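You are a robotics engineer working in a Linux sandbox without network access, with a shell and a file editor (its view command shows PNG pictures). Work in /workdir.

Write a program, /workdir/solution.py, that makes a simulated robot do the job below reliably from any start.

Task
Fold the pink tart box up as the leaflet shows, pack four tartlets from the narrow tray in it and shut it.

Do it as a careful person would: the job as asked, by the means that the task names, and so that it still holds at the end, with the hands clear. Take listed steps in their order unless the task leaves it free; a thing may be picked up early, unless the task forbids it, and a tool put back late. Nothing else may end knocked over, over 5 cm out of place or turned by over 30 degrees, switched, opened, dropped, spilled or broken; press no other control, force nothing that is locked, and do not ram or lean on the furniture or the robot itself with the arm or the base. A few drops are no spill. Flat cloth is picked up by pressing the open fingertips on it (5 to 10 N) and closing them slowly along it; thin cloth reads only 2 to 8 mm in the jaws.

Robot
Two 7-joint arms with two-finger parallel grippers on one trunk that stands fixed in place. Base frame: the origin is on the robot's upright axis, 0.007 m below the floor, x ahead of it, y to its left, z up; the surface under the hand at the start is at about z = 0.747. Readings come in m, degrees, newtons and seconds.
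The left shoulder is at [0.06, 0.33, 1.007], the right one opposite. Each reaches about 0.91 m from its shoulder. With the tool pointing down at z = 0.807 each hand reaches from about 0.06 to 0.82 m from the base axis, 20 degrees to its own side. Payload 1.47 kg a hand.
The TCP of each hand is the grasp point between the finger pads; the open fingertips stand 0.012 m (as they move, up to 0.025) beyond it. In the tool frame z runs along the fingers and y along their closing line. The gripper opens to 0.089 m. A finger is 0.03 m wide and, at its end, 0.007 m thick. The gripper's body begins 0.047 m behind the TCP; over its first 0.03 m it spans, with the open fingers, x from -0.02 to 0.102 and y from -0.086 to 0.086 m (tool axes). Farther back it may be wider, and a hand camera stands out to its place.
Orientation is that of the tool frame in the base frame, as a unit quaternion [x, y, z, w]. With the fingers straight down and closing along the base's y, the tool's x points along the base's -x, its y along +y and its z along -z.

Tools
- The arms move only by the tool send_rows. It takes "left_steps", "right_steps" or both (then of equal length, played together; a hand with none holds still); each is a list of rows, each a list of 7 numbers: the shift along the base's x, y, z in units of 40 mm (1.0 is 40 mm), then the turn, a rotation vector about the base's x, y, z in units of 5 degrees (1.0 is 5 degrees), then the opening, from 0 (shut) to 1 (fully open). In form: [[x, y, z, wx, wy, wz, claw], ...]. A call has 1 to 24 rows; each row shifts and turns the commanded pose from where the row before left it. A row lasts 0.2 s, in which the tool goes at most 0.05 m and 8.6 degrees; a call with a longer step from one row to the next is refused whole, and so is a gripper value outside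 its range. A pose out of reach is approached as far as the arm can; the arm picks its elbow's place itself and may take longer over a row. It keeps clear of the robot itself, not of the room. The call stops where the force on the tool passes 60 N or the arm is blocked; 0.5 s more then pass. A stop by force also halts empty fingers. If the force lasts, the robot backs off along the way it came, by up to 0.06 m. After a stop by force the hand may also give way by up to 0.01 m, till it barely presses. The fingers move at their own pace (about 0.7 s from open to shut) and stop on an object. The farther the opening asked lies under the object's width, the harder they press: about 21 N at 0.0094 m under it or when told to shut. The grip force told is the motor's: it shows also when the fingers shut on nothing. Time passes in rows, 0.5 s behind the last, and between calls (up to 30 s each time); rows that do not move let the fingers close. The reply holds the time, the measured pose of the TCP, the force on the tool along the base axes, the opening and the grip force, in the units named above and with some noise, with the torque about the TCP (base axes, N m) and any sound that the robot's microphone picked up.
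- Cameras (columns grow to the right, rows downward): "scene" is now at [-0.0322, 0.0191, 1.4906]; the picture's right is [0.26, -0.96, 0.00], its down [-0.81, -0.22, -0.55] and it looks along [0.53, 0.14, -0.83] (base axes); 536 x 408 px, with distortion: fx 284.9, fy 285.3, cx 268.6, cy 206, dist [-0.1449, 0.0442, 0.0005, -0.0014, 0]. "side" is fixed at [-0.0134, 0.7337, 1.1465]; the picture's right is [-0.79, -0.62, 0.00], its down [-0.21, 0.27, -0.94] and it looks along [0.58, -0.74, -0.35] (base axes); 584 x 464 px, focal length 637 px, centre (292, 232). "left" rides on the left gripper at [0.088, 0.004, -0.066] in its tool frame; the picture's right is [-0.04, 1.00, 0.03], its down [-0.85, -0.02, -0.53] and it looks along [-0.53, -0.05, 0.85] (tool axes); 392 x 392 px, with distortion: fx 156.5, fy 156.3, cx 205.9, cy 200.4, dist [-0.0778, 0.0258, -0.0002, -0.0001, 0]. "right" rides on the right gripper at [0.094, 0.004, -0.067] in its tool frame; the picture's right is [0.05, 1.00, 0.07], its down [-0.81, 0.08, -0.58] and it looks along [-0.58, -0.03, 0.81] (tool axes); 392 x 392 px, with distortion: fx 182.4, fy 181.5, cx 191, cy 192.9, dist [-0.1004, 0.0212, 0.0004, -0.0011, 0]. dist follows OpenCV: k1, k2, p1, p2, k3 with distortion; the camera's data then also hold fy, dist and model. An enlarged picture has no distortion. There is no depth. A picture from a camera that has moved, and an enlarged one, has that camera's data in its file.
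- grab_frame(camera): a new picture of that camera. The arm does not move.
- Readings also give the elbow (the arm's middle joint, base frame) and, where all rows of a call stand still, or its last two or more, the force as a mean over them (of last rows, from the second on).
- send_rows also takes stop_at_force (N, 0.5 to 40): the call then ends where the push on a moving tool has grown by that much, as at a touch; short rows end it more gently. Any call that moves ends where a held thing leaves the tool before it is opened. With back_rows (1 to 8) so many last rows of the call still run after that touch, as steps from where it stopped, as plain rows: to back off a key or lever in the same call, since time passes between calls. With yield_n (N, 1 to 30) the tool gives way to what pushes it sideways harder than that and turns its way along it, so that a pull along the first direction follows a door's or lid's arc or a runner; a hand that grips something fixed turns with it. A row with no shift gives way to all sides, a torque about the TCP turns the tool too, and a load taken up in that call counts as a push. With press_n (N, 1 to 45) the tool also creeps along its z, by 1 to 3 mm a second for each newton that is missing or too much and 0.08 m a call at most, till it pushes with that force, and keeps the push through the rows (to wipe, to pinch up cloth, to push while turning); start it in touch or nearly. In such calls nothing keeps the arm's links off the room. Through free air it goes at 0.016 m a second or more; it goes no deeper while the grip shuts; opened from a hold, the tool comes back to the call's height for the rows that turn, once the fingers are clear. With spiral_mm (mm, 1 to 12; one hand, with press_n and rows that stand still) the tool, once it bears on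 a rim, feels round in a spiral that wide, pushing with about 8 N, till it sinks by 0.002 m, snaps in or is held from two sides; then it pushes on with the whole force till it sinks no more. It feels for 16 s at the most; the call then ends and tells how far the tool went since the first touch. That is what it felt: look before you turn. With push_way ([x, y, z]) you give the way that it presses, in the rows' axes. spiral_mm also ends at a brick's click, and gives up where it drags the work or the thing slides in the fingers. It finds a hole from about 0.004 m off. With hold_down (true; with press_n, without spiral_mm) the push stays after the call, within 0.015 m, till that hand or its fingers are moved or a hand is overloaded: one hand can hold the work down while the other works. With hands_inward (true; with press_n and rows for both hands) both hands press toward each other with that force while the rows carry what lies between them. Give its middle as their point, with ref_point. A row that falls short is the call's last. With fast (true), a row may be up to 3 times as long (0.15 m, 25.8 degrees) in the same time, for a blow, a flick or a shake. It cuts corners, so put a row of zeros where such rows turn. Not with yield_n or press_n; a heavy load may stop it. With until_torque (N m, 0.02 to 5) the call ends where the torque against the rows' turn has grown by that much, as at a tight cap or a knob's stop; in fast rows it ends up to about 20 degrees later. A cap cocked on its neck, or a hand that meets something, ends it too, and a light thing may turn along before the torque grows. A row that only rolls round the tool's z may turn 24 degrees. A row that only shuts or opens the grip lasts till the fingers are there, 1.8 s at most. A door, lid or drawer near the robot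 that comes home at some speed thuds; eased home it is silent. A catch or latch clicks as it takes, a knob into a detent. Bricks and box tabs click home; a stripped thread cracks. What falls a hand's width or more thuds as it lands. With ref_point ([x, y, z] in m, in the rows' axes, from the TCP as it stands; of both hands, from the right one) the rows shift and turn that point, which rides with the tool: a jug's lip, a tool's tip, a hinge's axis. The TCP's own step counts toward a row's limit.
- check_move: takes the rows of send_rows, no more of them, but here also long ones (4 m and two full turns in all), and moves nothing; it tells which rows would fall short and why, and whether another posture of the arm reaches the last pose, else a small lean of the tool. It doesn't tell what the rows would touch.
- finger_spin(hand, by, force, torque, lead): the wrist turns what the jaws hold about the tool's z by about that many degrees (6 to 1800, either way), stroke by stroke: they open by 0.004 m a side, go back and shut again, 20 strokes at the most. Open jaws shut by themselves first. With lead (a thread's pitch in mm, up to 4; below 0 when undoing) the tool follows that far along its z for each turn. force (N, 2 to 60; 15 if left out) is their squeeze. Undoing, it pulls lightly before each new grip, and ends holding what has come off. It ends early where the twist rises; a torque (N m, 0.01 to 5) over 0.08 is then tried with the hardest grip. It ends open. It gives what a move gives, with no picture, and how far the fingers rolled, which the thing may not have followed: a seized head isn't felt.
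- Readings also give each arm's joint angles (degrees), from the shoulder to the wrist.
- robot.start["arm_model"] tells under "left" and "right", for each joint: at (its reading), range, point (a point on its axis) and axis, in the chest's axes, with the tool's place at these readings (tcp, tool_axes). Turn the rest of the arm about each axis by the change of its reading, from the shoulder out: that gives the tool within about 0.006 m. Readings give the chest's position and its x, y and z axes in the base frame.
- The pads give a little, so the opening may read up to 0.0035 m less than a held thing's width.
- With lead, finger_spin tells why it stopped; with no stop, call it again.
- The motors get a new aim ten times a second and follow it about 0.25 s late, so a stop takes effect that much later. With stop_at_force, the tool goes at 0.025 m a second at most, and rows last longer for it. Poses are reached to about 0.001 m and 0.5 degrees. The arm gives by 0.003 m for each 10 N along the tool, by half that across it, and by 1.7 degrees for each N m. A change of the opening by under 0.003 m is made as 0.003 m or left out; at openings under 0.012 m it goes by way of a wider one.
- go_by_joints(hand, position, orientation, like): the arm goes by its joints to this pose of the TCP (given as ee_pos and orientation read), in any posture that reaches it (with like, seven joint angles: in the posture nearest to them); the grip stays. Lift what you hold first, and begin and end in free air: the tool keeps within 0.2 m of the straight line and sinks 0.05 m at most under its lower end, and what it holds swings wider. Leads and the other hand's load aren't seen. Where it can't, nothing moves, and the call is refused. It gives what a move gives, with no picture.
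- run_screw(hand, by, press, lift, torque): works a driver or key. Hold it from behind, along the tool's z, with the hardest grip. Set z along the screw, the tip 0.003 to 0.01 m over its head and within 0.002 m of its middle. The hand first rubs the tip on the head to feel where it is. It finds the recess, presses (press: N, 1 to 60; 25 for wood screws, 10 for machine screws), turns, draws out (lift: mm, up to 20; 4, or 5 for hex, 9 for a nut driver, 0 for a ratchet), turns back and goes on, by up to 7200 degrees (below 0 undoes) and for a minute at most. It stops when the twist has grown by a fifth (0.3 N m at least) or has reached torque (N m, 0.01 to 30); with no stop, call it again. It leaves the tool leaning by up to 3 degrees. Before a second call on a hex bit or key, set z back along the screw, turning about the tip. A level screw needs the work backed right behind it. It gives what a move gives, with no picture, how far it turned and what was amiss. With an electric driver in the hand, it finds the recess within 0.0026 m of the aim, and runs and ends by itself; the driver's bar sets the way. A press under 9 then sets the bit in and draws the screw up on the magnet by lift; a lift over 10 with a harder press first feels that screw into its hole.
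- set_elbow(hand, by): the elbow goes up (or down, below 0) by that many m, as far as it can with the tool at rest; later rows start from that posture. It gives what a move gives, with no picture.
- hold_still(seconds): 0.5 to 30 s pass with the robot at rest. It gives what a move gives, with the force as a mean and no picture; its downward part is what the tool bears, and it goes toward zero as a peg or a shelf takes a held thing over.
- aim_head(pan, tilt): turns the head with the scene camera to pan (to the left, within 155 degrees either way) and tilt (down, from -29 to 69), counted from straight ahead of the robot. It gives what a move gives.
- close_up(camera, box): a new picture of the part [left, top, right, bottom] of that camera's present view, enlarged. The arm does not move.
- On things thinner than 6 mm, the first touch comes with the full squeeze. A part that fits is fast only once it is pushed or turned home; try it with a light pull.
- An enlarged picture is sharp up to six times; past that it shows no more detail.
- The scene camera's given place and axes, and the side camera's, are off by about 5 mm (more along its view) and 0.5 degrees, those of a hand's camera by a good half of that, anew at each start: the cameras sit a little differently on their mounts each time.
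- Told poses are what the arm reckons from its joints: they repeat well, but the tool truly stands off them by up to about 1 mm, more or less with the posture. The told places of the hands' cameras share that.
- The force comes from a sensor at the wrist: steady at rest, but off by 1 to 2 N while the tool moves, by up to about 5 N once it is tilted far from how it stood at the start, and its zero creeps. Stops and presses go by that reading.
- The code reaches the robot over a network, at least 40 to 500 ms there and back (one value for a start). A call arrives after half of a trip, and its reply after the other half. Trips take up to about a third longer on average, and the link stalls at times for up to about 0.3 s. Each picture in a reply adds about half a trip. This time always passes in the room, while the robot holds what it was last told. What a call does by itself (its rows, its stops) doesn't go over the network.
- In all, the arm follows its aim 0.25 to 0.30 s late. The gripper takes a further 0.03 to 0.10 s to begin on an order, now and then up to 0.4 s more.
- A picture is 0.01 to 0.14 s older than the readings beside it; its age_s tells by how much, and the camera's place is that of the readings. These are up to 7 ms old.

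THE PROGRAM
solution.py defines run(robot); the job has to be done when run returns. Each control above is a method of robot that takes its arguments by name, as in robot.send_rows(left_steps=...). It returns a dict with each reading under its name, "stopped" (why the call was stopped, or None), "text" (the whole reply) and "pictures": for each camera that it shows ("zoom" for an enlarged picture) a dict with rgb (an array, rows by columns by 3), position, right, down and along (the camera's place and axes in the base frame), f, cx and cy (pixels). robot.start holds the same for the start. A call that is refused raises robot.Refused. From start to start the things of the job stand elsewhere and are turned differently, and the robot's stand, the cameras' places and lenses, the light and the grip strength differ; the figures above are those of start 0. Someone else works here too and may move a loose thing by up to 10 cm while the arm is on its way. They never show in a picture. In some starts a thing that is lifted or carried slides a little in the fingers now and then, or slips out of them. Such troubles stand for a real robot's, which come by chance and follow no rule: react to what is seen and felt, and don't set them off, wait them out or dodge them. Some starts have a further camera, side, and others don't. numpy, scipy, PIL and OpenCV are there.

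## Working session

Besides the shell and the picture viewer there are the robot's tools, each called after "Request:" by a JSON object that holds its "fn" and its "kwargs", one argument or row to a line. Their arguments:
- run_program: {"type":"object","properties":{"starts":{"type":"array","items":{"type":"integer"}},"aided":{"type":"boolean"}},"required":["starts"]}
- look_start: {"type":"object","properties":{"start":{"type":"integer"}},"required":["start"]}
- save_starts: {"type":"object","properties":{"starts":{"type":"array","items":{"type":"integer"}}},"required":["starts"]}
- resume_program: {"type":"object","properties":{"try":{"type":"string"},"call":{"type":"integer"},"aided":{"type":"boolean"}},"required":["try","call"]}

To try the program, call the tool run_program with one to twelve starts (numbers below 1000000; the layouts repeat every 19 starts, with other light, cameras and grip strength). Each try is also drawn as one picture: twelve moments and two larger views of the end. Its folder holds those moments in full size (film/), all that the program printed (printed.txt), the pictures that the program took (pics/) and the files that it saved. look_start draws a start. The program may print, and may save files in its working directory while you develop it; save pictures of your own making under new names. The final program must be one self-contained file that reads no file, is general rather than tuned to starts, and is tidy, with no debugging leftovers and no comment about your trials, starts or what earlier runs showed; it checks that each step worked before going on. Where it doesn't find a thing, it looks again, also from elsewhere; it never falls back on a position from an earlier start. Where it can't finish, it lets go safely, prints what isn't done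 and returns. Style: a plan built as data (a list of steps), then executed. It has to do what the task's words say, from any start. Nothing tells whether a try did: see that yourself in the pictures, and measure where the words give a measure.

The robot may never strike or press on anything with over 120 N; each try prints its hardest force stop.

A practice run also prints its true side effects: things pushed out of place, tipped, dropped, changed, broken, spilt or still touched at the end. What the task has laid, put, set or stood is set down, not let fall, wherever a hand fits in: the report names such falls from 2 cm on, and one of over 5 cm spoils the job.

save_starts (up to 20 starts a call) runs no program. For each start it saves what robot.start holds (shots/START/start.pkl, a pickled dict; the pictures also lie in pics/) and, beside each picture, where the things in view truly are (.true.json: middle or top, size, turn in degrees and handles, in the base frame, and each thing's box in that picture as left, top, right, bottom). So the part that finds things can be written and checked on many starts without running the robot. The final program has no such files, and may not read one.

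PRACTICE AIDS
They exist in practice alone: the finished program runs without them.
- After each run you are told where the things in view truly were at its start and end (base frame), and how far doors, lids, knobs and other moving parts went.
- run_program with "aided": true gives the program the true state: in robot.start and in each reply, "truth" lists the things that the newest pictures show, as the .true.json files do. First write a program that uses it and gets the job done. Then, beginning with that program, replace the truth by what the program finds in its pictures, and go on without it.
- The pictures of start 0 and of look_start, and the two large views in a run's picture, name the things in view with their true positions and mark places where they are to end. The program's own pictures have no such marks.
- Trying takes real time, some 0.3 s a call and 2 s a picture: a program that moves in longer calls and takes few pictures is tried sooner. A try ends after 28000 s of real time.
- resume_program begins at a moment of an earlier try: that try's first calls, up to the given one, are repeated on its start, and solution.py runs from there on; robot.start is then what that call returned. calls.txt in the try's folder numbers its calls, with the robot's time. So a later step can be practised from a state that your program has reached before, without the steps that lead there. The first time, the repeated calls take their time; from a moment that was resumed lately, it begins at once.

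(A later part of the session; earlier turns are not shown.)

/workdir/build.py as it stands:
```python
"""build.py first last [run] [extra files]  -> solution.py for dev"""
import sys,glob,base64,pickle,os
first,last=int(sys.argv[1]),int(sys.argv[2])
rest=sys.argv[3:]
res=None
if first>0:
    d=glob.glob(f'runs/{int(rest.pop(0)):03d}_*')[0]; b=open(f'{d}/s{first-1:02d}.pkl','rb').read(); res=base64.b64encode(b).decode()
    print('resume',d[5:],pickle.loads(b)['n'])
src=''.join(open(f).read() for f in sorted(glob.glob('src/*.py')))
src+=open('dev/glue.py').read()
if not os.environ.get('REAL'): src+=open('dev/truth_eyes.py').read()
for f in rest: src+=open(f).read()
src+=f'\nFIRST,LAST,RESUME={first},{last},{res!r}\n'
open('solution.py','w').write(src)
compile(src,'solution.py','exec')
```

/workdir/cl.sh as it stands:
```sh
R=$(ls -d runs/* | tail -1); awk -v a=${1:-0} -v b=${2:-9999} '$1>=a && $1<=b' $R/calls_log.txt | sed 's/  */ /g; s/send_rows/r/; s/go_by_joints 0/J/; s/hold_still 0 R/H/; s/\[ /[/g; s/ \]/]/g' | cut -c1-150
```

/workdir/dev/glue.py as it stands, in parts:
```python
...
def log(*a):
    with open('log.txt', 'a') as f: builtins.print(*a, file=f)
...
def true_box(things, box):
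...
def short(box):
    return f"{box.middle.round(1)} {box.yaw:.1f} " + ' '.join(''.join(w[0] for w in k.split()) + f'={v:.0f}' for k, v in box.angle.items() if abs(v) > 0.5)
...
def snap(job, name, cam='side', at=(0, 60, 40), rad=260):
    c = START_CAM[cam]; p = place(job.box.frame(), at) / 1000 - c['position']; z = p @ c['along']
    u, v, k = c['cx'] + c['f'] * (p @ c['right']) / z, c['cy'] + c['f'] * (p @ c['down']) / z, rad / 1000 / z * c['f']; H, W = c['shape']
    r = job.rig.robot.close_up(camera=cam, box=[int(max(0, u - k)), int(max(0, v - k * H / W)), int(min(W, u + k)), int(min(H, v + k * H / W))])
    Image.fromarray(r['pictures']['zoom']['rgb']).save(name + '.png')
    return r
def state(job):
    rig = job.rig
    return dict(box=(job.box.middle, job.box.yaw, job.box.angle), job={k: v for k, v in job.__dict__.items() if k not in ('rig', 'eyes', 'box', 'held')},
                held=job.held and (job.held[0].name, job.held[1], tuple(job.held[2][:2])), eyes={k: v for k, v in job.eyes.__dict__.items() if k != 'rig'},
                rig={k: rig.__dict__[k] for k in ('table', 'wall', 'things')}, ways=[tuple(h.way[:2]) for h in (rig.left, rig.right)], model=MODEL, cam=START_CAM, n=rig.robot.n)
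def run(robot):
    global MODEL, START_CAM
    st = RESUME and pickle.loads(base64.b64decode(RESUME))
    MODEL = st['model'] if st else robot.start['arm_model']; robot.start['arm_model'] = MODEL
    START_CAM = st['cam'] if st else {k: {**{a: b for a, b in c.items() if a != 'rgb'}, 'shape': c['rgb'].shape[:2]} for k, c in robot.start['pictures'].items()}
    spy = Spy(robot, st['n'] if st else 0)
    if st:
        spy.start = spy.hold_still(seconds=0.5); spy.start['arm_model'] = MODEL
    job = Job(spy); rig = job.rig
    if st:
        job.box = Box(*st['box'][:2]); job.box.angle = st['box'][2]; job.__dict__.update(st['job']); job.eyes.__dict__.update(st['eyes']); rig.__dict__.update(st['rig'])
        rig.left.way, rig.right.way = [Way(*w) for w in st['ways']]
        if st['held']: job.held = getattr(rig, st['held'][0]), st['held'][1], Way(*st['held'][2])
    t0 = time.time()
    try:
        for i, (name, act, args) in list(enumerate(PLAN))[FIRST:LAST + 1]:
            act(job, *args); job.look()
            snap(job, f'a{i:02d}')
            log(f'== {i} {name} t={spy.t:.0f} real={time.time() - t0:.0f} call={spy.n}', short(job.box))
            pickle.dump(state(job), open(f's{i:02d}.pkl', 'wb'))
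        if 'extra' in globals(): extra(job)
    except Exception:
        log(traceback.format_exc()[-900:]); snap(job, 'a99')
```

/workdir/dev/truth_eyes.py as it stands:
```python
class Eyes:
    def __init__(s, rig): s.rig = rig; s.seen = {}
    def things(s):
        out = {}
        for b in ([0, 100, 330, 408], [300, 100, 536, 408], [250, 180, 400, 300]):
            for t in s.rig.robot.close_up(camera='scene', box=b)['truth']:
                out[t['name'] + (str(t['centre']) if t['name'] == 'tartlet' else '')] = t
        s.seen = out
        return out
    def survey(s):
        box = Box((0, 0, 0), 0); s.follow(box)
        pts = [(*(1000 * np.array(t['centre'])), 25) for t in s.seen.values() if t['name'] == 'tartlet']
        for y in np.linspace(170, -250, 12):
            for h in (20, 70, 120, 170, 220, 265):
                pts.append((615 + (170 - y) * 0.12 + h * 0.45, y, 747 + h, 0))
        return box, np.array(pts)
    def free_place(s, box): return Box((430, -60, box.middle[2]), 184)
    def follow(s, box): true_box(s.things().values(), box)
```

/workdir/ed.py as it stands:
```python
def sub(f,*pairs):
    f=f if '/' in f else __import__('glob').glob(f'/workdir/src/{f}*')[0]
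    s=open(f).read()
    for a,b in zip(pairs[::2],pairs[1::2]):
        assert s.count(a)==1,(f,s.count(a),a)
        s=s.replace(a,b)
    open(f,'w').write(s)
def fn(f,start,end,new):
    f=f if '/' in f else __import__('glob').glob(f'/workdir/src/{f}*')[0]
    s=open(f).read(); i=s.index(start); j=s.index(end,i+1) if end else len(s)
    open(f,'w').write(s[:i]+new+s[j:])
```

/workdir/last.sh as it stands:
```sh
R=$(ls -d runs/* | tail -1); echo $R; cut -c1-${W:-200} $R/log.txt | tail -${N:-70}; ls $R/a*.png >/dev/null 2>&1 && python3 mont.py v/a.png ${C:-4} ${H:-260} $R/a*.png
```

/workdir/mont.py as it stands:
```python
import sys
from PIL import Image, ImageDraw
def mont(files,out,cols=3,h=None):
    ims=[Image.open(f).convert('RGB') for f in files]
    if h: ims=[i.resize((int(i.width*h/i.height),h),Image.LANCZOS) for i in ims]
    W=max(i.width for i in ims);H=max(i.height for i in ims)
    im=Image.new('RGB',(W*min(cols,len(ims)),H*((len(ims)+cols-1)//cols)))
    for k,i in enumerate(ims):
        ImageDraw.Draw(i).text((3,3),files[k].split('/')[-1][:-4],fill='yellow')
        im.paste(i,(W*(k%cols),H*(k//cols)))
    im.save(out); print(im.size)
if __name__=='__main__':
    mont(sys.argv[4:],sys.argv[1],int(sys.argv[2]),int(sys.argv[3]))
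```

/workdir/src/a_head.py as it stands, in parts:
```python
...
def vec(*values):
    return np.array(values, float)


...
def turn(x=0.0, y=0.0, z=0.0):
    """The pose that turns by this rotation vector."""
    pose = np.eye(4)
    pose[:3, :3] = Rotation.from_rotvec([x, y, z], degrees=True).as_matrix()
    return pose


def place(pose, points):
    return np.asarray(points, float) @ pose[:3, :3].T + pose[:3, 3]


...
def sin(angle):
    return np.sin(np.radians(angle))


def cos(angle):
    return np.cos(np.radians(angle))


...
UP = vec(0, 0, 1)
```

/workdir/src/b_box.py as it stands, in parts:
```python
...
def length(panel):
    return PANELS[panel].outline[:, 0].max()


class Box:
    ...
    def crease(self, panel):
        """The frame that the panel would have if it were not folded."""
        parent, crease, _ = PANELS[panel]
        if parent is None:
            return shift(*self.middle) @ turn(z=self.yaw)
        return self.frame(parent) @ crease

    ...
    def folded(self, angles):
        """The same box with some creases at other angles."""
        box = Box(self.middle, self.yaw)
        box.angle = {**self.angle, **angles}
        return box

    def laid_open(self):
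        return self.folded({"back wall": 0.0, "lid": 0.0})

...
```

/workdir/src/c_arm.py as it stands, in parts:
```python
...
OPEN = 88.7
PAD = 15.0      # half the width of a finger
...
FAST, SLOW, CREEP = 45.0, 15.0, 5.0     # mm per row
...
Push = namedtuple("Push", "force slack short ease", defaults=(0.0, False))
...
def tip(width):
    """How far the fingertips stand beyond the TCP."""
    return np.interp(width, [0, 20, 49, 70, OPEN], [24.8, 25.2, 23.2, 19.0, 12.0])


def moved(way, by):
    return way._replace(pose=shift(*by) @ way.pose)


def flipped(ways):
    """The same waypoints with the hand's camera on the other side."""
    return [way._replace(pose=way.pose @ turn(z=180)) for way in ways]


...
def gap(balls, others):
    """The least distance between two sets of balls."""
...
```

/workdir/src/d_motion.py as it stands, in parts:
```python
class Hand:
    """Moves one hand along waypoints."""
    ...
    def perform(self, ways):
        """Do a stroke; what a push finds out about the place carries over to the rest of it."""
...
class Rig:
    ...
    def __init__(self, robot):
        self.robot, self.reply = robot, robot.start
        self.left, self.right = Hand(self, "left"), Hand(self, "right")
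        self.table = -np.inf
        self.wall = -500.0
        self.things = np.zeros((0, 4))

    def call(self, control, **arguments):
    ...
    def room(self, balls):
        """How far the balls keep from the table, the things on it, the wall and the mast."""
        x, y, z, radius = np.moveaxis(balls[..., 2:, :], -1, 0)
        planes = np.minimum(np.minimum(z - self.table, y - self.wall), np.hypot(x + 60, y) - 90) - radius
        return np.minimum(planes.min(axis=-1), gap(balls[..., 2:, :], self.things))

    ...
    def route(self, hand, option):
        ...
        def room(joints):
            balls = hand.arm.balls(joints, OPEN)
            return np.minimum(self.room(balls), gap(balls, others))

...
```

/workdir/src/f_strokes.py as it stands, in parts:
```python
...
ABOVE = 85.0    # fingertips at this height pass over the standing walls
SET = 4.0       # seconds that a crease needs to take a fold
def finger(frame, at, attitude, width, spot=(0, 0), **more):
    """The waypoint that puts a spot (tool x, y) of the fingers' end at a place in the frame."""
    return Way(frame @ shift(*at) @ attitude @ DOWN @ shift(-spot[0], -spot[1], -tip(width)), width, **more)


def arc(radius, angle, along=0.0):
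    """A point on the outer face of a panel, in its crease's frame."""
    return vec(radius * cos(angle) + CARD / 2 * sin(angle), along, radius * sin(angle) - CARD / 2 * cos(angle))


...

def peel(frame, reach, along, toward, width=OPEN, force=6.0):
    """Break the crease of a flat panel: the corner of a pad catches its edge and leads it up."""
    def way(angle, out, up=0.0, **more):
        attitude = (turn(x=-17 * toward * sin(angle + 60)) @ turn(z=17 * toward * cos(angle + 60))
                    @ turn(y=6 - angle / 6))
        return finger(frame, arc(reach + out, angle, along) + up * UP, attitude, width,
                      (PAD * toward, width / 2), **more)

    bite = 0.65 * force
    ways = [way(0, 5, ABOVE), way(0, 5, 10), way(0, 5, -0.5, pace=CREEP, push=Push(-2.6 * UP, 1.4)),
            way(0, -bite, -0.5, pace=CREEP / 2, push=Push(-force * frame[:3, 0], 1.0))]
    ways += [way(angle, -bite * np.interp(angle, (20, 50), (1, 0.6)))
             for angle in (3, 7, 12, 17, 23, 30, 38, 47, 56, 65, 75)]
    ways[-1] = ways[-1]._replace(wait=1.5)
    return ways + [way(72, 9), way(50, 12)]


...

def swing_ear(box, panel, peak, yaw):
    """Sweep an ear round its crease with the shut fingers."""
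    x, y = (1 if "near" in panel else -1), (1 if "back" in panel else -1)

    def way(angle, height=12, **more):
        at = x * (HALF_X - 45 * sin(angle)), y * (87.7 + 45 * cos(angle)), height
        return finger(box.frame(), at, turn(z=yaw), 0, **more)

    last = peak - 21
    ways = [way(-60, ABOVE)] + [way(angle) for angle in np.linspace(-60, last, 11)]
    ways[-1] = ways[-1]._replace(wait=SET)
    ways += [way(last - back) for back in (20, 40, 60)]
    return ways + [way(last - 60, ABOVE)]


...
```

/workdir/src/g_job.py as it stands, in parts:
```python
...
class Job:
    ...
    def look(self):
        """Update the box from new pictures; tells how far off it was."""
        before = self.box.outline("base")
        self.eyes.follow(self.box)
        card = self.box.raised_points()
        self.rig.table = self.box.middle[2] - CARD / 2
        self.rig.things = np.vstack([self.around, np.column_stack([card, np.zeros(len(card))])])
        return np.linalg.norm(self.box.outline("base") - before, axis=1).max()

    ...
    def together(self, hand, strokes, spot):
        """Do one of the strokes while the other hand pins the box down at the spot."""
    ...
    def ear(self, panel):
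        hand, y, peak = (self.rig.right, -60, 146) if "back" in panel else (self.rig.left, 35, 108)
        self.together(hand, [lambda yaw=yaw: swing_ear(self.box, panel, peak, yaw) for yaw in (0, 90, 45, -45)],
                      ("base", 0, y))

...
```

```bash
cd /workdir && bash last.sh; bash cl.sh 55 80; cat dev/x.py
```

```text
runs/024_start0
pairs 24 16 [(4.4, (30,), True, (15,), True), (4.6, (30,), True, (15,), True)]
joints [ 34.   5.   4. 137.  53.  27.  87.] [ 18.  21.   3. 110.  20.  52. 102.] gap 50.0 room 8.0 43.0
== 3 far side t=96 real=37 call=78 [429.7 -60.5 747.7] 183.9 ns=80 nfe=-1 nbe=-1
  STOP stopped in row 4 (left hand): the held thing left the tool; the commanded pose is now the measured one
pairs 24 5 [(14.1, (20,), True, (0,), False), (14.1, (20,), True, (90,), False)]
joints [ 47.   9.  -7. 132.  33.  29. 106.] [-25. -43.  58. 158.  43.  58.  83.] gap 38.0 room 9.0 1.0
== 4 near back ear t=124 real=71 call=101 [428.8 -59.5 747.7] 183.8 ns=79 nfe=-1 nbe=83
== 5 far back ear t=139 real=95 call=112 [428.7 -59.5 747.7] 183.8 ns=79 nfe=-1 nbe=83
pairs 24 24 [(10.8, (20,), False, (0,), True), (11.0, (20,), False, (0,), True)]
joints [ 29.   2.  -1. 139.  33.  35.  88.] [ 50.  -9.   0. 146.   0.  42. 144.] gap 37.0 room 10.0 1.0
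== 6 near front ear t=164 real=128 call=133 [427.2 -58.4 747.9] 184.0 ns=80 nfe=61 nbe=83
== 7 far front ear t=179 real=151 call=144 [427.4 -58.3 747.9] 184.1 ns=80 nfe=61 nbe=83
== 8 front wall t=211 real=196 call=162 [427.8 -58.4 747.8] 184.1 ns=80 nfe=61 nbe=82 wt=1 iw=1
== 9 inner wall t=226 real=217 call=175 [427.8 -58.4 747.8] 184.1 ns=80 nfe=61 nbe=82 wt=1 iw=1
pairs 24 0 []
Traceback (most recent call last):
  File "solution.py", line 835, in run
    act(job, *args); job.look()
    ~~~^^^^^^^^^^^^
  File "solution.py", line 746, in flap
    self.together(self.rig.right, [lambda to=to: fold_up(self.box.laid_open(), "flap", 125, PAD * to, to, 50)
    ~~~~~~~~~~~~~^^^^^^^^^^^^^^^^^^^^^^^^^^^^^^^^^^^^^^^^^^^^^^^^^^^^^^^^^^^^^^^^^^^^^^^^^^^^^^^^^^^^^^^^^^^^
  File "solution.py", line 696, in together
    raise Trouble("the hands do not both fit at the box")
<run_path>.Trouble: the hands do not both fit at the box

(1308, 520)
55 H 62.9 [330. 329.4 1017.2] [0. 0. -0.2] 63.9 [325.3 -67.5 855.8] [0.3 -0.5 -0.1] 39.9
56 J L 2.9 [418. -4.1 856.9] [-0.2 0.2 0.2] 63.9 [325.3 -67.5 855.8] [0.2 -0.2 0.] 39.9
57 J R 2.6 [418. -4.3 857.9] [0.2 0.5 -0.1] 63.9 [537. -176.3 893.4] [0.1 -0.2 -0.2] 39.9
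58 r 3 R 2.1 [418.1 -4.1 857.9] [0.3 0.3 0.2] 63.9 [536.7 -88. 854.2] [0.1 0. -0.2] 88.7
62 r 7 L 2.8 [418.8 -4.6 772.1] [-3.7 3.3 19.8] 67.7 [536.4 -87.7 854.3] [0.1 -0.1 -0.2] 88.7
63 r 1 L 0.9 [418.6 -4.6 772.] [-2.6 2.1 21.7] 68.0 [536.4 -87.8 854.3] [0.1 -0.1 -0.2] 88.7
64 r 1 L 1.0 [417.6 -4.6 771.9] [-0.6 -0.1 21.9] 67.7 [536.5 -87.8 854.3] [0.1 -0.1 -0.2] 88.7
68 r 6 R 2.5 [417.4 -4.7 771.9] [-1. -0.1 21.5] 67.7 [537.6 -87. 769.1] [0.1 -0.2 1.4] 88.7
69 r 4 R 1.5 [417.4 -4.7 771.9] [-1. 0. 21.4] 68.0 [530.7 -88.2 768.9] [6.1 0.4 -0.2] 88.7
70 r 11 R 3.8 [417.1 -4.8 771.9] [-1.4 0. 21.6] 68.0 [485.4 -102.7 805.] [0.2 -0.4 0.] 88.7
71 H 2.3 [417.1 -4.8 771.8] [-1.3 0.1 21.8] 68.0 [485.9 -103.3 805.1] [0.1 -0.4 0.1] 88.7
72 r 18 R 4.3 [417.1 -4.8 771.8] [-1.6 0.4 21.9] 68.0 [444.7 -97.3 789.1] [0.3 -0.6 -0.1] 88.7
73 H 4.6 [417.1 -4.8 771.8] [-1.3 -0.1 21.6] 68.0 [444.6 -97.3 788.9] [0.4 -0.2 0.1] 88.7
74 r 5 R 1.9 [417.1 -4.8 771.8] [-1.2 0. 21.4] 68.0 [490. -94.6 849.3] [0.2 -0.2 0.2] 88.7
79 r 5 L 2.6 [414.8 -2.2 806.3] [0.3 0. -0.1] 63.9 [490.2 -94.6 848.8] [0.2 -0.3 0.2] 88.7
80 r 2 L 1.2 [417.5 -3.6 858.] [-0.3 0.3 0.4] 63.9 [490.1 -94.5 848.8] [0.2 -0.2 0.] 88.7
def extra(job):
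    h=job.rig.right
    h.way=Way(h.pose,OPEN)
    for top,yaw,tilt,force in ((10,3,4,6),(10,8,4,6),(10,15,4,6),(10,8,8,6),(10,8,4,4),(25,8,5,6)):
        job.look()
        fr=job.box.crease("far side"); toward=-1; bite=0.65*force
        def way(angle, out, up, roll=-12, yaw=yaw, **more):
            attitude = turn(x=-toward * roll) @ turn(z=-toward * yaw) @ turn(y=tilt)
            return flipped([finger(fr, arc(54, angle, -25) + vec(out*cos(angle), 0, up+out*sin(angle)), attitude, OPEN, (-PAD * toward, OPEN / 2), **more)])[0]
        def rep():
            T=np.linalg.inv(fr)@h.pose; A=place(T,(-15,-OPEN/2,12)); F=fr[:3,:3].T@(h.force-h.tare)
            return f"{A[0]:.1f},{A[2]:.1f}|{F[0]:.1f},{F[2]:.1f}|{54*sin(true_box(job.rig.reply['truth'],job.box.folded({})).angle['far side']):.1f}"
        h.go([moved(h.way,12*UP),way(0,5,10),way(0,5,10)]); o=[]
        snap(job,'b','side',(-140,35,5),35)
        f=h.perform([way(0, 4, -0.5, pace=CREEP, push=Push(-2.5 * UP, 1.3)),way(0, -bite, -0.5, pace=CREEP / 2, push=Push(-force * fr[:3, 0], 1.0))]); o.append(rep())
        def go(ws): h.go([moved(w,f) for w in ws]); o.append(rep())
        go([way(a,-bite,0) for a in np.linspace(0,top,int(top/4)+2)[1:]])
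        go([way(top,-bite,0,20)])
        go([way(top,-bite,0,20,0)])
        if top>20:
            for a,b,u in ((32,3,-1),(40,2,-2),(50,1,-3),(60,0,-4),(70,0,-5)): go([way(a,-b,u,20,0)])
        log(top,yaw,tilt,force,'  '.join(o))
        h.go([moved(h.way,10*fr[:3,0])]*2)
```

View /workdir/start0/pics/000_scene.png

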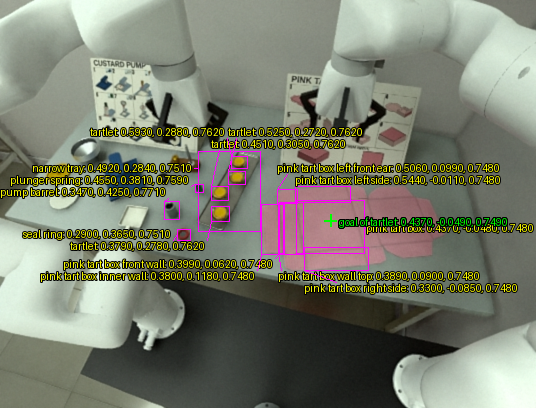

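```bash
cd /workdir && cut -c1-260 runs/022_start0/log.txt; cut -c1-330 runs/023_start0/log.txt; bash cl.sh 150 162; ls runs/024_start0; sed -n 1,30p runs/024_start0/printed.txt | cut -c1-200
```

```text
tilt yaw roll (3, 3, 12)
55.3,-0.1|0.8,2.4|0.0  54.9,-0.1|1.2,2.4|0.0  53.9,-0.2|1.2,2.5|0.0  53.5,-0.2|2.5,1.8|0.0  53.4,-0.2|2.4,2.0|0.0  53.7,-0.2|3.1,1.9|0.0  53.5,-0.2|5.1,0.9|0.0
  up 53.4,0.3|6.0,0.1|0.6  53.3,1.2|6.0,0.2|1.3  53.1,2.1|6.0,0.0|2.2  53.2,3.8|6.2,-0.1|4.0  52.9,5.8|4.9,-0.4|5.9  52.5,7.7|4.6,-0.3|7.7
tilt yaw roll (3, 3, 0)
55.8,-0.1|0.7,1.9|0.2  55.6,-0.1|1.0,2.3|0.2  54.7,-0.2|1.0,2.7|0.2  53.7,-0.3|1.3,2.4|0.2  53.3,-0.3|2.4,1.9|0.2  52.8,0.0|2.0,2.8|-0.0  52.5,0.8|2.0,3.4|-0.0  51.7,1.2|3.1,3.7|-0.0  51.2,1.4|2.9,3.6|-0.0  50.7,1.5|3.1,3.8|-0.0  50.5,1.3|2.9,3.8|-0.0  49.7,1.
  up 46.8,1.4|2.5,3.9|-0.0  45.0,1.9|1.7,2.7|-0.0  44.2,1.7|-0.7,1.6|-0.0  44.6,4.3|-0.1,-0.1|-0.0  45.4,6.2|-0.1,0.0|-0.0  44.8,8.3|0.0,0.2|-0.0
tilt yaw roll (3, 15, 20)
56.3,0.2|0.6,2.5|0.0  55.8,0.4|1.3,2.2|0.0  54.9,0.4|1.5,2.3|0.0  54.1,0.2|1.4,2.6|0.0  53.5,0.3|2.0,2.1|0.0  53.4,0.2|3.0,1.6|0.0  53.3,0.2|3.3,1.9|0.1  53.2,0.4|5.3,0.7|0.1
  up 53.1,0.7|6.2,-0.1|0.7  52.9,1.4|6.2,-0.4|1.4  52.8,2.4|6.2,-0.4|2.3  52.5,3.8|5.2,-0.5|4.0  52.4,6.0|4.5,-0.7|6.0  52.3,8.0|4.2,-1.1|7.8
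tilt yaw roll (3, 0, 0)
56.4,-0.1|0.6,1.4|0.0  56.2,-0.2|0.8,1.8|0.0  54.2,0.1|-0.3,0.8|0.0  54.5,0.0|0.5,1.3|0.0  53.1,0.0|-0.3,2.1|-0.0  52.9,0.1|2.7,-0.5|0.2  52.6,0.4|1.1,1.9|-0.0  52.2,1.1|1.7,2.6|-0.0  52.2,1.1|2.1,3.0|-0.0  51.1,1.5|2.6,3.1|-0.0  50.1,1.6|2.7,3.4|-0.0  49.4,1.
  up 45.3,1.7|1.4,2.6|-0.0  44.6,1.7|0.3,1.3|-0.0  45.5,1.9|-0.6,0.4|-0.0  45.2,4.2|-0.2,-0.1|-0.0  45.0,6.3|-0.3,-0.3|-0.0  45.7,8.6|-0.4,0.0|-0.0
tilt yaw roll (8, 3, 12)
56.6,0.1|0.9,1.6|0.0  56.3,0.1|1.2,1.9|0.0  55.4,0.1|1.2,2.1|0.0  54.8,0.3|1.3,2.4|0.0  54.0,0.3|1.3,2.4|0.0  53.5,0.4|1.8,2.3|0.0  53.3,0.3|2.9,1.9|0.0  53.3,0.4|2.9,2.1|0.0  53.2,0.4|5.2,0.9|0.0
  up 53.1,1.0|6.0,-0.1|0.6  52.8,2.6|5.9,-0.2|2.3  52.7,3.2|6.2,-0.5|2.8  52.5,4.6|6.1,-0.6|4.5  52.2,6.6|4.9,-0.5|6.4  52.2,8.3|4.6,-1.0|8.3
10 3 4 6 53.1,-0.0|6.7,0.4|0.1  52.3,8.4|6.9,-0.3|8.6  49.7,10.8|0.6,3.9|-0.0  50.3,11.1|0.7,5.0|-0.0
10 8 4 6 53.5,-0.1|5.7,1.1|0.1  52.6,7.7|5.9,-0.6|7.7  49.8,9.7|0.0,3.5|-0.0  53.0,10.0|5.5,0.5|0.1
10 15 4 6 53.3,0.2|6.7,-0.1|0.3  52.4,8.5|7.9,-0.4|8.6  48.0,11.1|-2.0,8.3|0.0  52.8,10.0|6.9,0.6|0.1
10 8 8 6 53.5,0.3|5.0,1.8|0.3  52.7,8.1|7.0,-0.3|7.9  49.3,9.8|0.1,4.3|-0.0  52.6,10.5|6.0,1.6|0.2
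10 8 4 4 53.7,0.1|3.6,3.1|0.3  52.6,7.4|5.8,-0.9|7.7  50.7,9.8|-0.3,4.8|0.0  53.2,10.1|2.7,3.0|0.0
25 8 5 6 53.5,0.0|5.1,2.3|0.1  48.9,20.4|6.0,-0.1|20.8  44.7,19.2|-0.1,0.3|4.9  45.2,19.0|0.2,0.0|4.9  43.4,24.3|0.1,-0.1|4.9  39.8,29.6|0.1,0.0|4.9  34.2,36.1|0.1,0.0|4.9  27.5,41.2|0.0,0.0|4.9  18.4,43.5|-0.3,-0.1|4.9
150 r 6 L 2.6 [417.9 127.3 776.4] [-0.4 -0.6 2.2] 50.0 [428. -83.3 764.7] [-2. 0.1 21.8] 89.2
151 r 4 L 1.5 [419.5 120.7 776.3] [-0.3 4.6 3.4] 51.2 [428. -83.3 764.7] [-2. 0.1 21.7] 89.2
152 r 1 L 0.9 [419.5 120.4 776.2] [-0.5 5.5 3.8] 51.7 [428. -83.3 764.7] [-2. 0. 21.7] 89.2
153 r 11 L 2.9 [429.1 70.8 821.7] [0.5 0.3 0.1] 50.0 [428. -83.3 764.7] [-1.5 0.6 21.] 89.2
154 H 2.2 [428.9 70.6 821.8] [0.4 0.2 0.] 50.0 [428. -83.3 764.7] [-2. -0.1 21.8] 89.6
155 r 24 L 5.5 [417.1 90.8 807.1] [0.1 0.6 0.3] 0.0 [428.1 -83.3 764.7] [-1.9 -1.6 22.3] 89.6
156 r 13 L 3.3 [421.8 30.8 861.6] [0.7 0.4 0.1] 0.0 [428.1 -83.3 764.7] [-1.7 -1.3 22.] 89.6
157 H 4.7 [421.9 30.5 861.6] [0.1 0.2 0.1] 0.0 [428.1 -83.2 764.7] [-1.7 -1.3 21.8] 89.6
158 r 8 L 2.7 [417.9 76. 903.9] [-0.1 0.4 0.3] 39.9 [428.1 -83.2 764.7] [-1.7 -1.6 21.7] 89.6
a03.png
a04.png
a05.png
a06.png
a07.png
a08.png
a09.png
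a99.png
calls.txt
calls_log.txt
film
film.png
log.txt
pics
printed.txt
s03.pkl
s04.pkl
s05.pkl
s06.pkl
s07.pkl
s08.pkl
s09.pkl
solution.py
```

```bash
cd /workdir && cat > dev/x.py <<'EOF'
def extra(job):
    h=job.rig.right
    job.together(h,[lambda: peel(job.box.crease("far side"),54,-50,-1)[:2]],("base",8,-60,64))
    for name,toward,vary,single,down in (("new single",-1,1,1,2.6),("new",-1,1,0,2.6),("const",-1,0,0,2.6),("new+",1,1,0,2.6),("const+",1,0,0,2.6),("new deep",-1,1,0,5),("const deep",-1,0,0,5),("full single",-1,1,2,4)):
        job.look()
        fr=job.box.crease("far side"); force=6; bite=0.65*force
        def way(angle, out, up=0.0, **more):
            a=angle*vary
            attitude = (turn(x=-17 * toward * sin(a + 60)) @ turn(z=17 * toward * cos(a + 60)) @ turn(y=6 - a / 6))
            return flipped([finger(fr, arc(54 + out, angle, -37+13*toward) + up * UP, attitude, OPEN, (PAD * toward, OPEN / 2), **more)])[0]
        def rep():
            T=np.linalg.inv(fr)@h.pose; A=place(T,(-15*toward,-OPEN/2,12)); F=fr[:3,:3].T@(h.force-h.tare)
            return f"{A[0]:.1f},{A[2]:.1f}|{F[0]:.1f},{F[1]:.1f},{F[2]:.1f}|{54*sin(true_box(job.rig.reply['truth'],job.box.folded({})).angle['far side']):.1f}"
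        h.go([moved(h.way,5*UP),way(0,5,10),way(0,5,10)]); o=[]
        snap(job,'b','side',(-140,35,5),35)
        f=h.perform([way(0, 5, -0.5, pace=CREEP, push=Push(-down * UP, 1.4)),way(0, -bite, -0.5, pace=CREEP / 2, push=Push(-force * fr[:3, 0], 1.0))]); o.append(rep())
        def go(ws): h.go([moved(w,f) for w in ws]); o.append(rep())
        ws=[way(a,-bite*np.interp(a,(20,50),(1,.6))) for a in ((3,7,11) if single<2 else (3, 7, 12, 17, 23, 30, 38, 47, 56, 65, 75))]
        if single:
            for w in ws: go([w])
        else: go(ws)
        log(name,f.round(1),'  '.join(o))
        h.go([moved(h.way,10*fr[:3,0])]*2)
EOF
python3 build.py 3 2 17 dev/x.py
```

```text
resume 017_start0 54
```

Request:
{"fn": "resume_program", "kwargs": {
  "try": "017_start0",
  "call": 54,
  "aided": true
}}

```text
start 0: the program ran to its end; ended at 158 s after 105 calls; force stops 0; side effects: party box is still touched; picture: runs/025_start0/film.png
truly, at the start (base frame, m): pink tart box middle [0.437, -0.048, 0.748], turned -161.0 degrees; tartlet middle [0.451, 0.305, 0.762], turned 161.0 degrees; pink tart box inside top [0.437, -0.049, 0.749], turned -161.0 degrees; tartlet middle [0.525, 0.272, 0.762], turned -20.0 degrees; tartlet middle [0.379, 0.278, 0.762], turned 145.0 degrees; tartlet middle [0.593, 0.288, 0.762], turned 19.0 degrees; pump barrel middle [0.347, 0.425, 0.771], turned -139.0 degrees; pink tart box left side middle [0.544, -0.011, 0.748], turned to -0.0 degrees (shut 90.0, open 0.0); pink tart box front wall middle [0.399, 0.062, 0.748], turned to -0.0 degrees (shut 90.0, open 0.0); seal ring middle [0.29, 0.365, 0.751], turned -45.0 degrees; pink tart box left front ear middle [0.506, 0.099, 0.748], turned to -0.0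 degrees (shut 90.0, open 0.0); plunger spring middle [0.455, 0.381, 0.759], turned -77.0 degrees; pink tart box wall top middle [0.389, 0.09, 0.748], turned to -0.0 degrees (shut 90.0, open 0.0); narrow tray middle [0.492, 0.284, 0.751], turned -95.0 degrees; pink tart box inner wall middle [0.38, 0.118, 0.748], turned to -0.0 degrees (shut 90.0, open 0.0); pink tart box right side middle [0.33, -0.085, 0.748], turned to -0.0 degrees (shut 90.0, open 0.0)
truly, at the end (base frame, m): pink tart box middle [0.429, -0.061, 0.748], turned -177.0 degrees; tartlet middle [0.451, 0.305, 0.762], turned 161.0 degrees; pink tart box inside top [0.429, -0.062, 0.749], turned -177.0 degrees; tartlet middle [0.525, 0.272, 0.762], turned -20.0 degrees; tartlet middle [0.379, 0.278, 0.762], turned 145.0 degrees; tartlet middle [0.593, 0.288, 0.762], turned 19.0 degrees; pink tart box front wall middle [0.422, 0.056, 0.748], turned to 0.1 degrees (shut 90.0, open 0.0); pink tart box left side middle [0.542, -0.055, 0.749], turned to 1.8 degrees (shut 90.0, open 0.0); pink tart box wall top middle [0.421, 0.085, 0.748], turned to 0.0 degrees (shut 90.0, open 0.0); pink tart box right side middle [0.339, -0.066, 0.774], turned to 80.0 degrees (shut 90.0, open 0.0); pink tart box right front ear middle [0.332, 0.05, 0.774], turned to -0.9 degrees (shut 90.0, open 0.0); pink tart box left back ear middle [0.548, -0.17, 0.749], turned to 0.0 degrees (shut 90.0, open 0.0); pink tart box back wall middle [0.436, -0.178, 0.748], turned to 0.0 degrees (shut 90.0, open 0.0); pink tart box inner wall middle [0.419, 0.114, 0.748], turned to 0.0 degrees (shut 90.0, open 0.0); pink tart box left front ear middle [0.535, 0.062, 0.749], turned to 0.0 degrees (shut 90.0, open 0.0); pink tart box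 right back ear middle [0.345, -0.182, 0.774], turned to -0.9 degrees (shut 90.0, open 0.0)
truly, parts that move: pink tart box left side turns from 90 (shut) to 0 (open) degrees: -0 at the start, -0 to 15.5 on the way, 1.8 at the end; pink tart box front wall turns from 90 (shut) to 0 (open) degrees: -0 at the start, -0 to 0.1 on the way, 0.1 at the end; pink tart box left front ear turns from 90 (shut) to 0 (open) degrees: -0 at the start, -0 to -0 on the way, 0 at the end; pink tart box wall top turns from 90 (shut) to 0 (open) degrees: -0 at the start, -0 to -0 on the way, 0 at the end; pink tart box inner wall turns from 90 (shut) to 0 (open) degrees: -0 at the start, -0 to -0 on the way, 0 at the end; pink tart box right side turns from 90 (shut) to 0 (open) degrees: -0 at the start, -0 to 80 on the way, 80 at the end; pink tart box right back ear turns from 90 (shut) to 0 (open) degrees: -0.9 at the start, -0.9 to -0.9 on the way, -0.9 at the end; pink tart box right front ear turns from 90 (shut) to 0 (open) degrees: -0.9 at the start, -0.9 to -0.9 on the way, -0.9 at the end
```

```bash
cd /workdir && W=420 bash last.sh
```

```text
runs/025_start0
pairs 24 9 [(4.4, (30,), True, None, True), (4.6, (30,), True, None, True)]
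joints [ 34.   5.   4. 137.  53.  27.  87.] [ 18.  21.   3. 110.  20.  52. 102.] gap 65.0 room 8.0 49.0
new single [0. 0. 0.] 52.9,0.5|6.4,0.0,-0.4|0.5  52.8,2.9|5.4,0.1,-0.8|2.8  52.3,6.4|4.8,-0.3,-0.5|6.3  48.7,8.3|-0.2,-0.3,0.0|-0.0
new [0. 0. 0.] 52.9,0.3|6.1,0.5,-0.2|0.3  48.8,8.5|-0.1,-0.1,0.1|0.6
const [0. 0. 0.] 53.5,0.2|5.7,0.1,-0.1|0.7  52.1,9.7|5.9,0.2,-0.8|10.2
new+ [0. 0. 0.] 53.2,0.6|6.3,0.8,-0.3|0.6  49.5,8.4|0.2,-0.0,-0.1|0.2
const+ [0. 0. 0.] 53.1,0.4|5.7,0.2,-0.1|0.6  52.1,9.8|6.6,1.1,-0.6|9.8
new deep [-1.7 -0.1 -2.3] 53.6,-0.0|5.5,0.1,2.3|0.1  48.5,7.2|0.1,-0.0,0.0|-0.0
const deep [-1.9 -0.1 -2.2] 53.6,0.0|5.4,0.3,2.7|0.1  52.5,8.2|6.9,-0.4,-0.1|8.2
full single [-1.  -0.1  0. ] 53.3,0.4|6.6,0.6,0.2|0.5  53.1,2.8|6.4,0.7,0.1|2.8  52.8,6.5|5.9,0.7,0.2|6.4  51.6,10.4|6.3,0.1,-0.3|10.5  50.8,14.3|6.9,0.8,-0.2|14.4  45.3,18.6|-0.4,-0.1,0.4|1.7  44.4,24.7|-0.1,-0.1,0.1|1.7  40.5,30.0|0.0,0.1,0.3|1.7  35.5,36.7|-0.1,0.0,0.4|1.7  28.9,42.4|0.1,0.2,0.2|1.7  21.5,45.6|-0.4,0.1,0.4|1.7  14.0,49.6|-0.2,-0.2,0.5|1.7
```

```bash
cd /workdir
python3 - <<'EOF'
from ed import *
fn('f_','def peel(','def swing_ear','''def pad_corner(frame, at, toward, width, tilt=2.0, **more):
    """The waypoint that leads with one corner of the outer finger's pad."""
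    attitude = turn(x=-13 * toward) @ turn(z=9 * toward) @ turn(y=tilt)
    return finger(frame, at, attitude, width, (PAD * toward, width / 2), **more)


def peel(frame, reach, along, toward, width=OPEN, force=5.5):
    """Break the crease of a flat panel: the corner of a pad catches its edge and leads it up."""
    def way(angle, out, up=0.0, **more):
        return pad_corner(frame, arc(reach + out, angle, along) + up * UP, toward, width, **more)

    bite = 0.65 * force
    ways = [way(0, 5, ABOVE), way(0, 5, 10), way(0, 5, -1.5, pace=CREEP, push=Push(-3.6 * UP, 1.0)),
            way(0, -bite, -1.5, pace=CREEP / 2, push=Push(-force * frame[:3, 0], 0.8))]
    ways += [way(angle, -bite * np.interp(angle, (20, 45), (1, 0.7))) for angle in np.linspace(3, 45, 11)]
    ways[-1] = ways[-1]._replace(wait=SET / 2)
    return ways + [way(45, 9)]


def scoop(frame, reach, along, toward, until, width=OPEN, tilt=15):
    """Get a pad under the edge of a panel that stands a little off the table, and raise it."""
    def way(angle, out=0.0):
        lean = np.interp(angle, (30, 75), (tilt, 2))
        under = np.interp(angle, (35, 75), (9, 17)) * vec(sin(lean), 0, cos(lean))
        return pad_corner(frame, arc(reach + out, angle, along) - under, toward, width, lean)

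    return [way(40, 22), way(13, 6)] + [way(angle) for angle in np.linspace(14, until, 9)]


def fold_up(box, panel, peak, along, toward, width=OPEN, tilt=15):
    """Take a panel off the table and bend it past upright, so that it springs back to there."""
    frame, reach = box.crease(panel), length(panel)

    def way(at, **more):
        return pad_corner(frame, at, toward, width, **more)

    ways = peel(frame, reach, along, toward, width) + scoop(frame, reach, along, toward, 85, width, tilt)
    ways += [way(arc(reach - 15, angle, along)) for angle in np.linspace(95, peak, 5)]
    ways[-1] = ways[-1]._replace(wait=SET)
    ways += [way(arc(reach - 13, angle, along)) for angle in np.linspace(peak, 70, 4)[1:]]
    return ways + [way(vec(15, along, ABOVE))]


''')
sub('g_','''[lambda to=to: fold_up(self.box.laid_open(), "flap", 125, PAD * to, to, 50)
                                       for to in (-1, 1)]''','''[lambda to=to, tilt=tilt: fold_up(self.box.laid_open(), "flap", 125, PAD * to, to, 50, tilt)
                                       for tilt in (15, 5) for to in (-1, 1)]''')
sub('d_','self.wall = -500.0','self.wall = -560.0')
EOF
python3 build.py 3 9 17
```

```text
resume 017_start0 54
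```

Request:
{"fn": "resume_program", "kwargs": {
  "try": "017_start0",
  "call": 54,
  "aided": true
}}

```text
start 0: the program ran to its end; ended at 214 s after 113 calls; force stops 0; side effects: none; picture: runs/026_start0/film.png
truly, at the start (base frame, m): pink tart box middle [0.437, -0.048, 0.748], turned -161.0 degrees; tartlet middle [0.451, 0.305, 0.762], turned 161.0 degrees; pink tart box inside top [0.437, -0.049, 0.749], turned -161.0 degrees; tartlet middle [0.525, 0.272, 0.762], turned -20.0 degrees; tartlet middle [0.379, 0.278, 0.762], turned 145.0 degrees; tartlet middle [0.593, 0.288, 0.762], turned 19.0 degrees; pump barrel middle [0.347, 0.425, 0.771], turned -139.0 degrees; pink tart box left side middle [0.544, -0.011, 0.748], turned to -0.0 degrees (shut 90.0, open 0.0); pink tart box front wall middle [0.399, 0.062, 0.748], turned to -0.0 degrees (shut 90.0, open 0.0); seal ring middle [0.29, 0.365, 0.751], turned -45.0 degrees; pink tart box left front ear middle [0.506, 0.099, 0.748], turned to -0.0 degrees (shut 90.0, open 0.0); plunger spring middle [0.455, 0.381, 0.759], turned -77.0 degrees; pink tart box wall top middle [0.389, 0.09, 0.748], turned to -0.0 degrees (shut 90.0, open 0.0); narrow tray middle [0.492, 0.284, 0.751], turned -95.0 degrees; pink tart box inner wall middle [0.38, 0.118, 0.748], turned to -0.0 degrees (shut 90.0, open 0.0); pink tart box right side middle [0.33, -0.085, 0.748], turned to -0.0 degrees (shut 90.0, open 0.0)
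truly, at the end (base frame, m): pink tart box middle [0.427, -0.06, 0.748], turned -176.0 degrees; tartlet middle [0.451, 0.305, 0.762], turned 161.0 degrees; pink tart box inside top [0.427, -0.061, 0.749], turned -176.0 degrees; tartlet middle [0.525, 0.272, 0.762], turned -20.0 degrees; tartlet middle [0.379, 0.278, 0.762], turned 145.0 degrees; tartlet middle [0.593, 0.288, 0.762], turned 19.0 degrees; pink tart box inner wall middle [0.417, 0.078, 0.816], turned to 7.0 degrees (shut 90.0, open 0.0); pink tart box wall top middle [0.418, 0.068, 0.789], turned to 18.1 degrees (shut 90.0, open 0.0); pink tart box left back ear middle [0.503, -0.146, 0.784], turned to 81.8 degrees (shut 90.0, open 0.0); pink tart box right back ear middle [0.364, -0.156, 0.783], turned to 82.2 degrees (shut 90.0, open 0.0); pink tart box left side middle [0.523, -0.053, 0.773], turned to 67.0 degrees (shut 90.0, open 0.0); pink tart box right side middle [0.331, -0.067, 0.773], turned to 67.4 degrees (shut 90.0, open 0.0); pink tart box back wall middle [0.435, -0.177, 0.748], turned to -0.0 degrees (shut 90.0, open 0.0); pink tart box front wall middle [0.419, 0.048, 0.767], turned to 45.8 degrees (shut 90.0, open 0.0); pink tart box left front ear middle [0.491, 0.043, 0.783], turned to 67.2 degrees (shut 90.0, open 0.0); pink tart box right front ear middle [0.349, 0.033, 0.783], turned to 67.5 degrees (shut 90.0, open 0.0)
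truly, parts that move: pink tart box left side turns from 90 (shut) to 0 (open) degrees: -0 at the start, -0 to 138.5 on the way, 67 at the end; pink tart box front wall turns from 90 (shut) to 0 (open) degrees: -0 at the start, -0 to 87.9 on the way, 45.8 at the end; pink tart box left front ear turns from 90 (shut) to 0 (open) degrees: -0 at the start, -2.2 to 108.1 on the way, 67.2 at the end; pink tart box wall top turns from 90 (shut) to 0 (open) degrees: -0 at the start, -0 to 59.7 on the way, 18.1 at the end; pink tart box inner wall turns from 90 (shut) to 0 (open) degrees: -0 at the start, -3 to 24.8 on the way, 7 at the end; pink tart box right side turns from 90 (shut) to 0 (open) degrees: -0 at the start, -0 to 88.3 on the way, 67.4 at the end; pink tart box right back ear turns from 90 (shut) to 0 (open) degrees: -0.9 at the start, -0.9 to 142.6 on the way, 82.2 at the end; pink tart box right front ear turns from 90 (shut) to 0 (open) degrees: -0.9 at the start, -0.9 to 109.4 on the way, 67.5 at the end
```

```bash
cd /workdir && bash last.sh
```

```text
runs/026_start0
pairs 24 19 [(4.4, (30,), True, (15,), True), (4.6, (30,), True, (15,), True)]
joints [ 34.   5.   4. 137.  53.  27.  87.] [ 22.  19.   2. 114.  18.  46. 105.] gap 50.0 room 8.0 40.0
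== 3 far side t=96 real=50 call=80 [429.4 -60.5 747.5] 183.7 ns=80 fs=80 nfe=-1 nbe=-1 ffe=-1 fbe=-1
  STOP stopped in row 5 (left hand): the held thing left the tool; the commanded pose is now the measured one
pairs 24 6 [(14.1, (20,), True, (0,), False), (14.2, (20,), True, (0,), False)]
joints [ 47.   9.  -7. 132.  33.  29. 106.] [-25. -44.  58. 158.  44.  58.  84.] gap 38.0 room 9.0 1.0
== 4 near back ear t=121 real=91 call=102 [428.9 -60.1 747.5] 183.8 ns=80 fs=80 nfe=-1 nbe=82 ffe=-1 fbe=-1
== 5 far back ear t=135 real=119 call=113 [428.9 -60.2 747.5] 183.7 ns=80 fs=78 nfe=-1 nbe=82 ffe=-1 fbe=82
pairs 24 24 [(10.8, (20,), False, (0,), True), (11.0, (20,), False, (0,), True)]
joints [ 29.   2.  -1. 139.  33.  35.  88.] [ 50.  -8.   0. 146.   0.  42. 144.] gap 37.0 room 9.0 1.0
== 6 near front ear t=160 real=159 call=134 [428.1 -58.8 747.6] 183.8 ns=80 fs=78 nfe=62 nbe=82 ffe=-1 fbe=82
== 7 far front ear t=175 real=186 call=145 [428.3 -58.9 747.5] 183.7 ns=80 fs=80 nfe=62 nbe=82 ffe=62 fbe=82
== 8 front wall t=210 real=251 call=165 [428.6 -59.2 747.4] 184.0 ns=67 fs=67 nfe=68 nbe=82 ffe=68 fbe=82 fw=46 wt=18 iw=7
pairs 24 0 []
Traceback (most recent call last):
  File "solution.py", line 837, in run
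    act(job, *args); job.look()
    ~~~^^^^^^^^^^^^
  File "solution.py", line 736, in inner_wall
    self.together(self.rig.left, [lambda: roll_over(self.box)], ("base", 0, 35))
    ~~~~~~~~~~~~~^^^^^^^^^^^^^^^^^^^^^^^^^^^^^^^^^^^^^^^^^^^^^^^^^^^^^^^^^^^^^^^
  File "solution.py", line 698, in together
    raise Trouble("the hands do not both fit at the box")
<run_path>.Trouble: the hands do not both fit at the box

(1308, 520)
```

View /workdir/v/a.png

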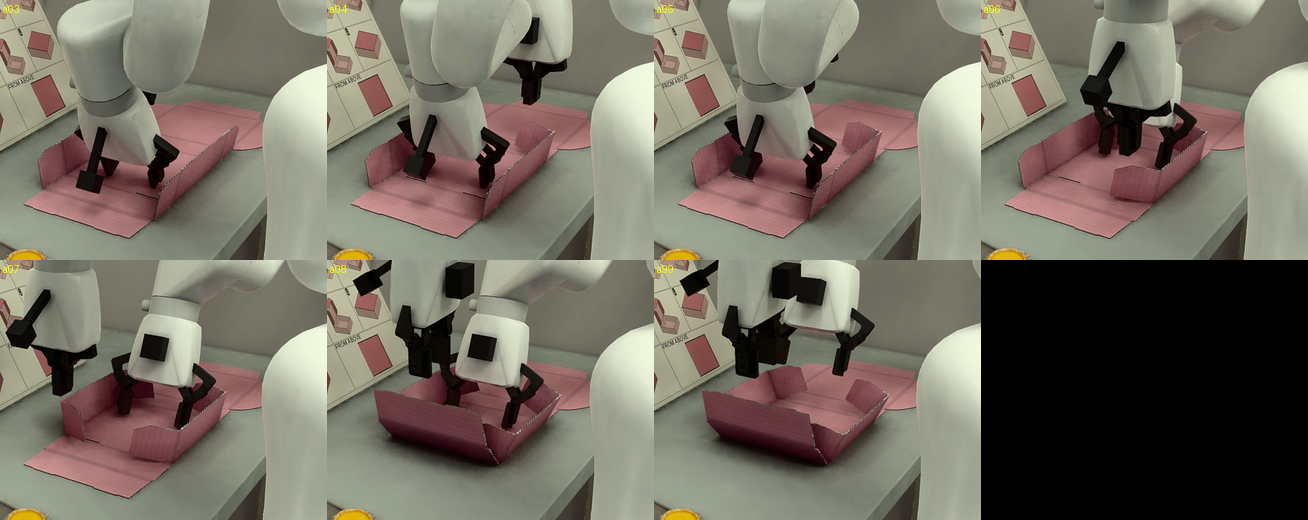

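```bash
cd /workdir && python3 - <<'EOF'
from ed import *
sub('d_','''        self.things = np.zeros((0, 4))
''','''        self.things = self.card = np.zeros((0, 4))
''','''            return np.minimum(self.room(balls), gap(balls, others))''','''            return np.minimum(self.room(balls), gap(balls, np.vstack([others, self.card])))''')
sub('g_','''        self.rig.things = np.vstack([self.around, np.column_stack([card, np.zeros(len(card))])])''','''        self.rig.things, self.rig.card = self.around, np.column_stack([card, np.zeros(len(card))])''',
'''        hand, y, peak = (self.rig.right, -60, 146) if "back" in panel else (self.rig.left, 35, 108)''','''        hand, y, peak = (self.rig.right, -60, 150) if "back" in panel else (self.rig.left, 35, 150)''')
sub('dev/glue.py',"('table', 'wall', 'things')","('table', 'things', 'card')","""rig.__dict__.update(st['rig'])""","""rig.__dict__.update({k: v for k, v in st['rig'].items() if k != 'wall'}); job.look()""",
"""            act(job, *args); job.look()""","""            TRACING[:] = [job] if i in TRACE else []
            act(job, *args); TRACING.clear(); job.look()""",
"def state(job):",'''TRACE, TRACING, SHOTS = [], [], []
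_go, _perform = Hand.go, Hand.perform
def traced_go(self, ways):
    if not (TRACING and getattr(self, 'busy', 0)): return _go(self, ways)
    job = TRACING[0]
    for w in ways:
        _go(self, [w]); b = true_box(self.rig.reply['truth'], job.box.folded({})); fr = job.box.frame()
        log('  ', self.rig.robot.n, self.name[0], place(np.linalg.inv(fr) @ self.pose, (0, 0, tip(self.width))).round(), f'w{self.width:.0f}', (fr[:3, :3].T @ (self.force - self.tare)).round(1), short(b))
        if SHOTS: snap(job, f'a{self.rig.robot.n:04d}', *SHOTS)
def traced_perform(self, ways):
    self.busy = len(ways) > 3
    try: return _perform(self, ways)
    finally: self.busy = 0
Hand.go, Hand.perform = traced_go, traced_perform
def state(job):''')
sub('build.py',"RESUME={first},{last},{res!r}\\n'","RESUME={first},{last},{res!r}\\n'+os.environ.get('X','')+'\\n'")
EOF
X="TRACE=[9];SHOTS=['side',(0,-70,40),150]" python3 build.py 6 9 26
```

```text
resume 026_start0 113Traceback (most recent call last):
  File "<stdin>", line 25, in <module>
  File "/workdir/ed.py", line 2, in sub
    f=f if '/' in f else __import__('glob').glob(f'/workdir/src/{f}*')[0]
                         ~~~~~~~~~~~~~~~~~~~~~~~~~~~~~~~~~~~~~~~~~~~~~^^^
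IndexError: list index out of range
```

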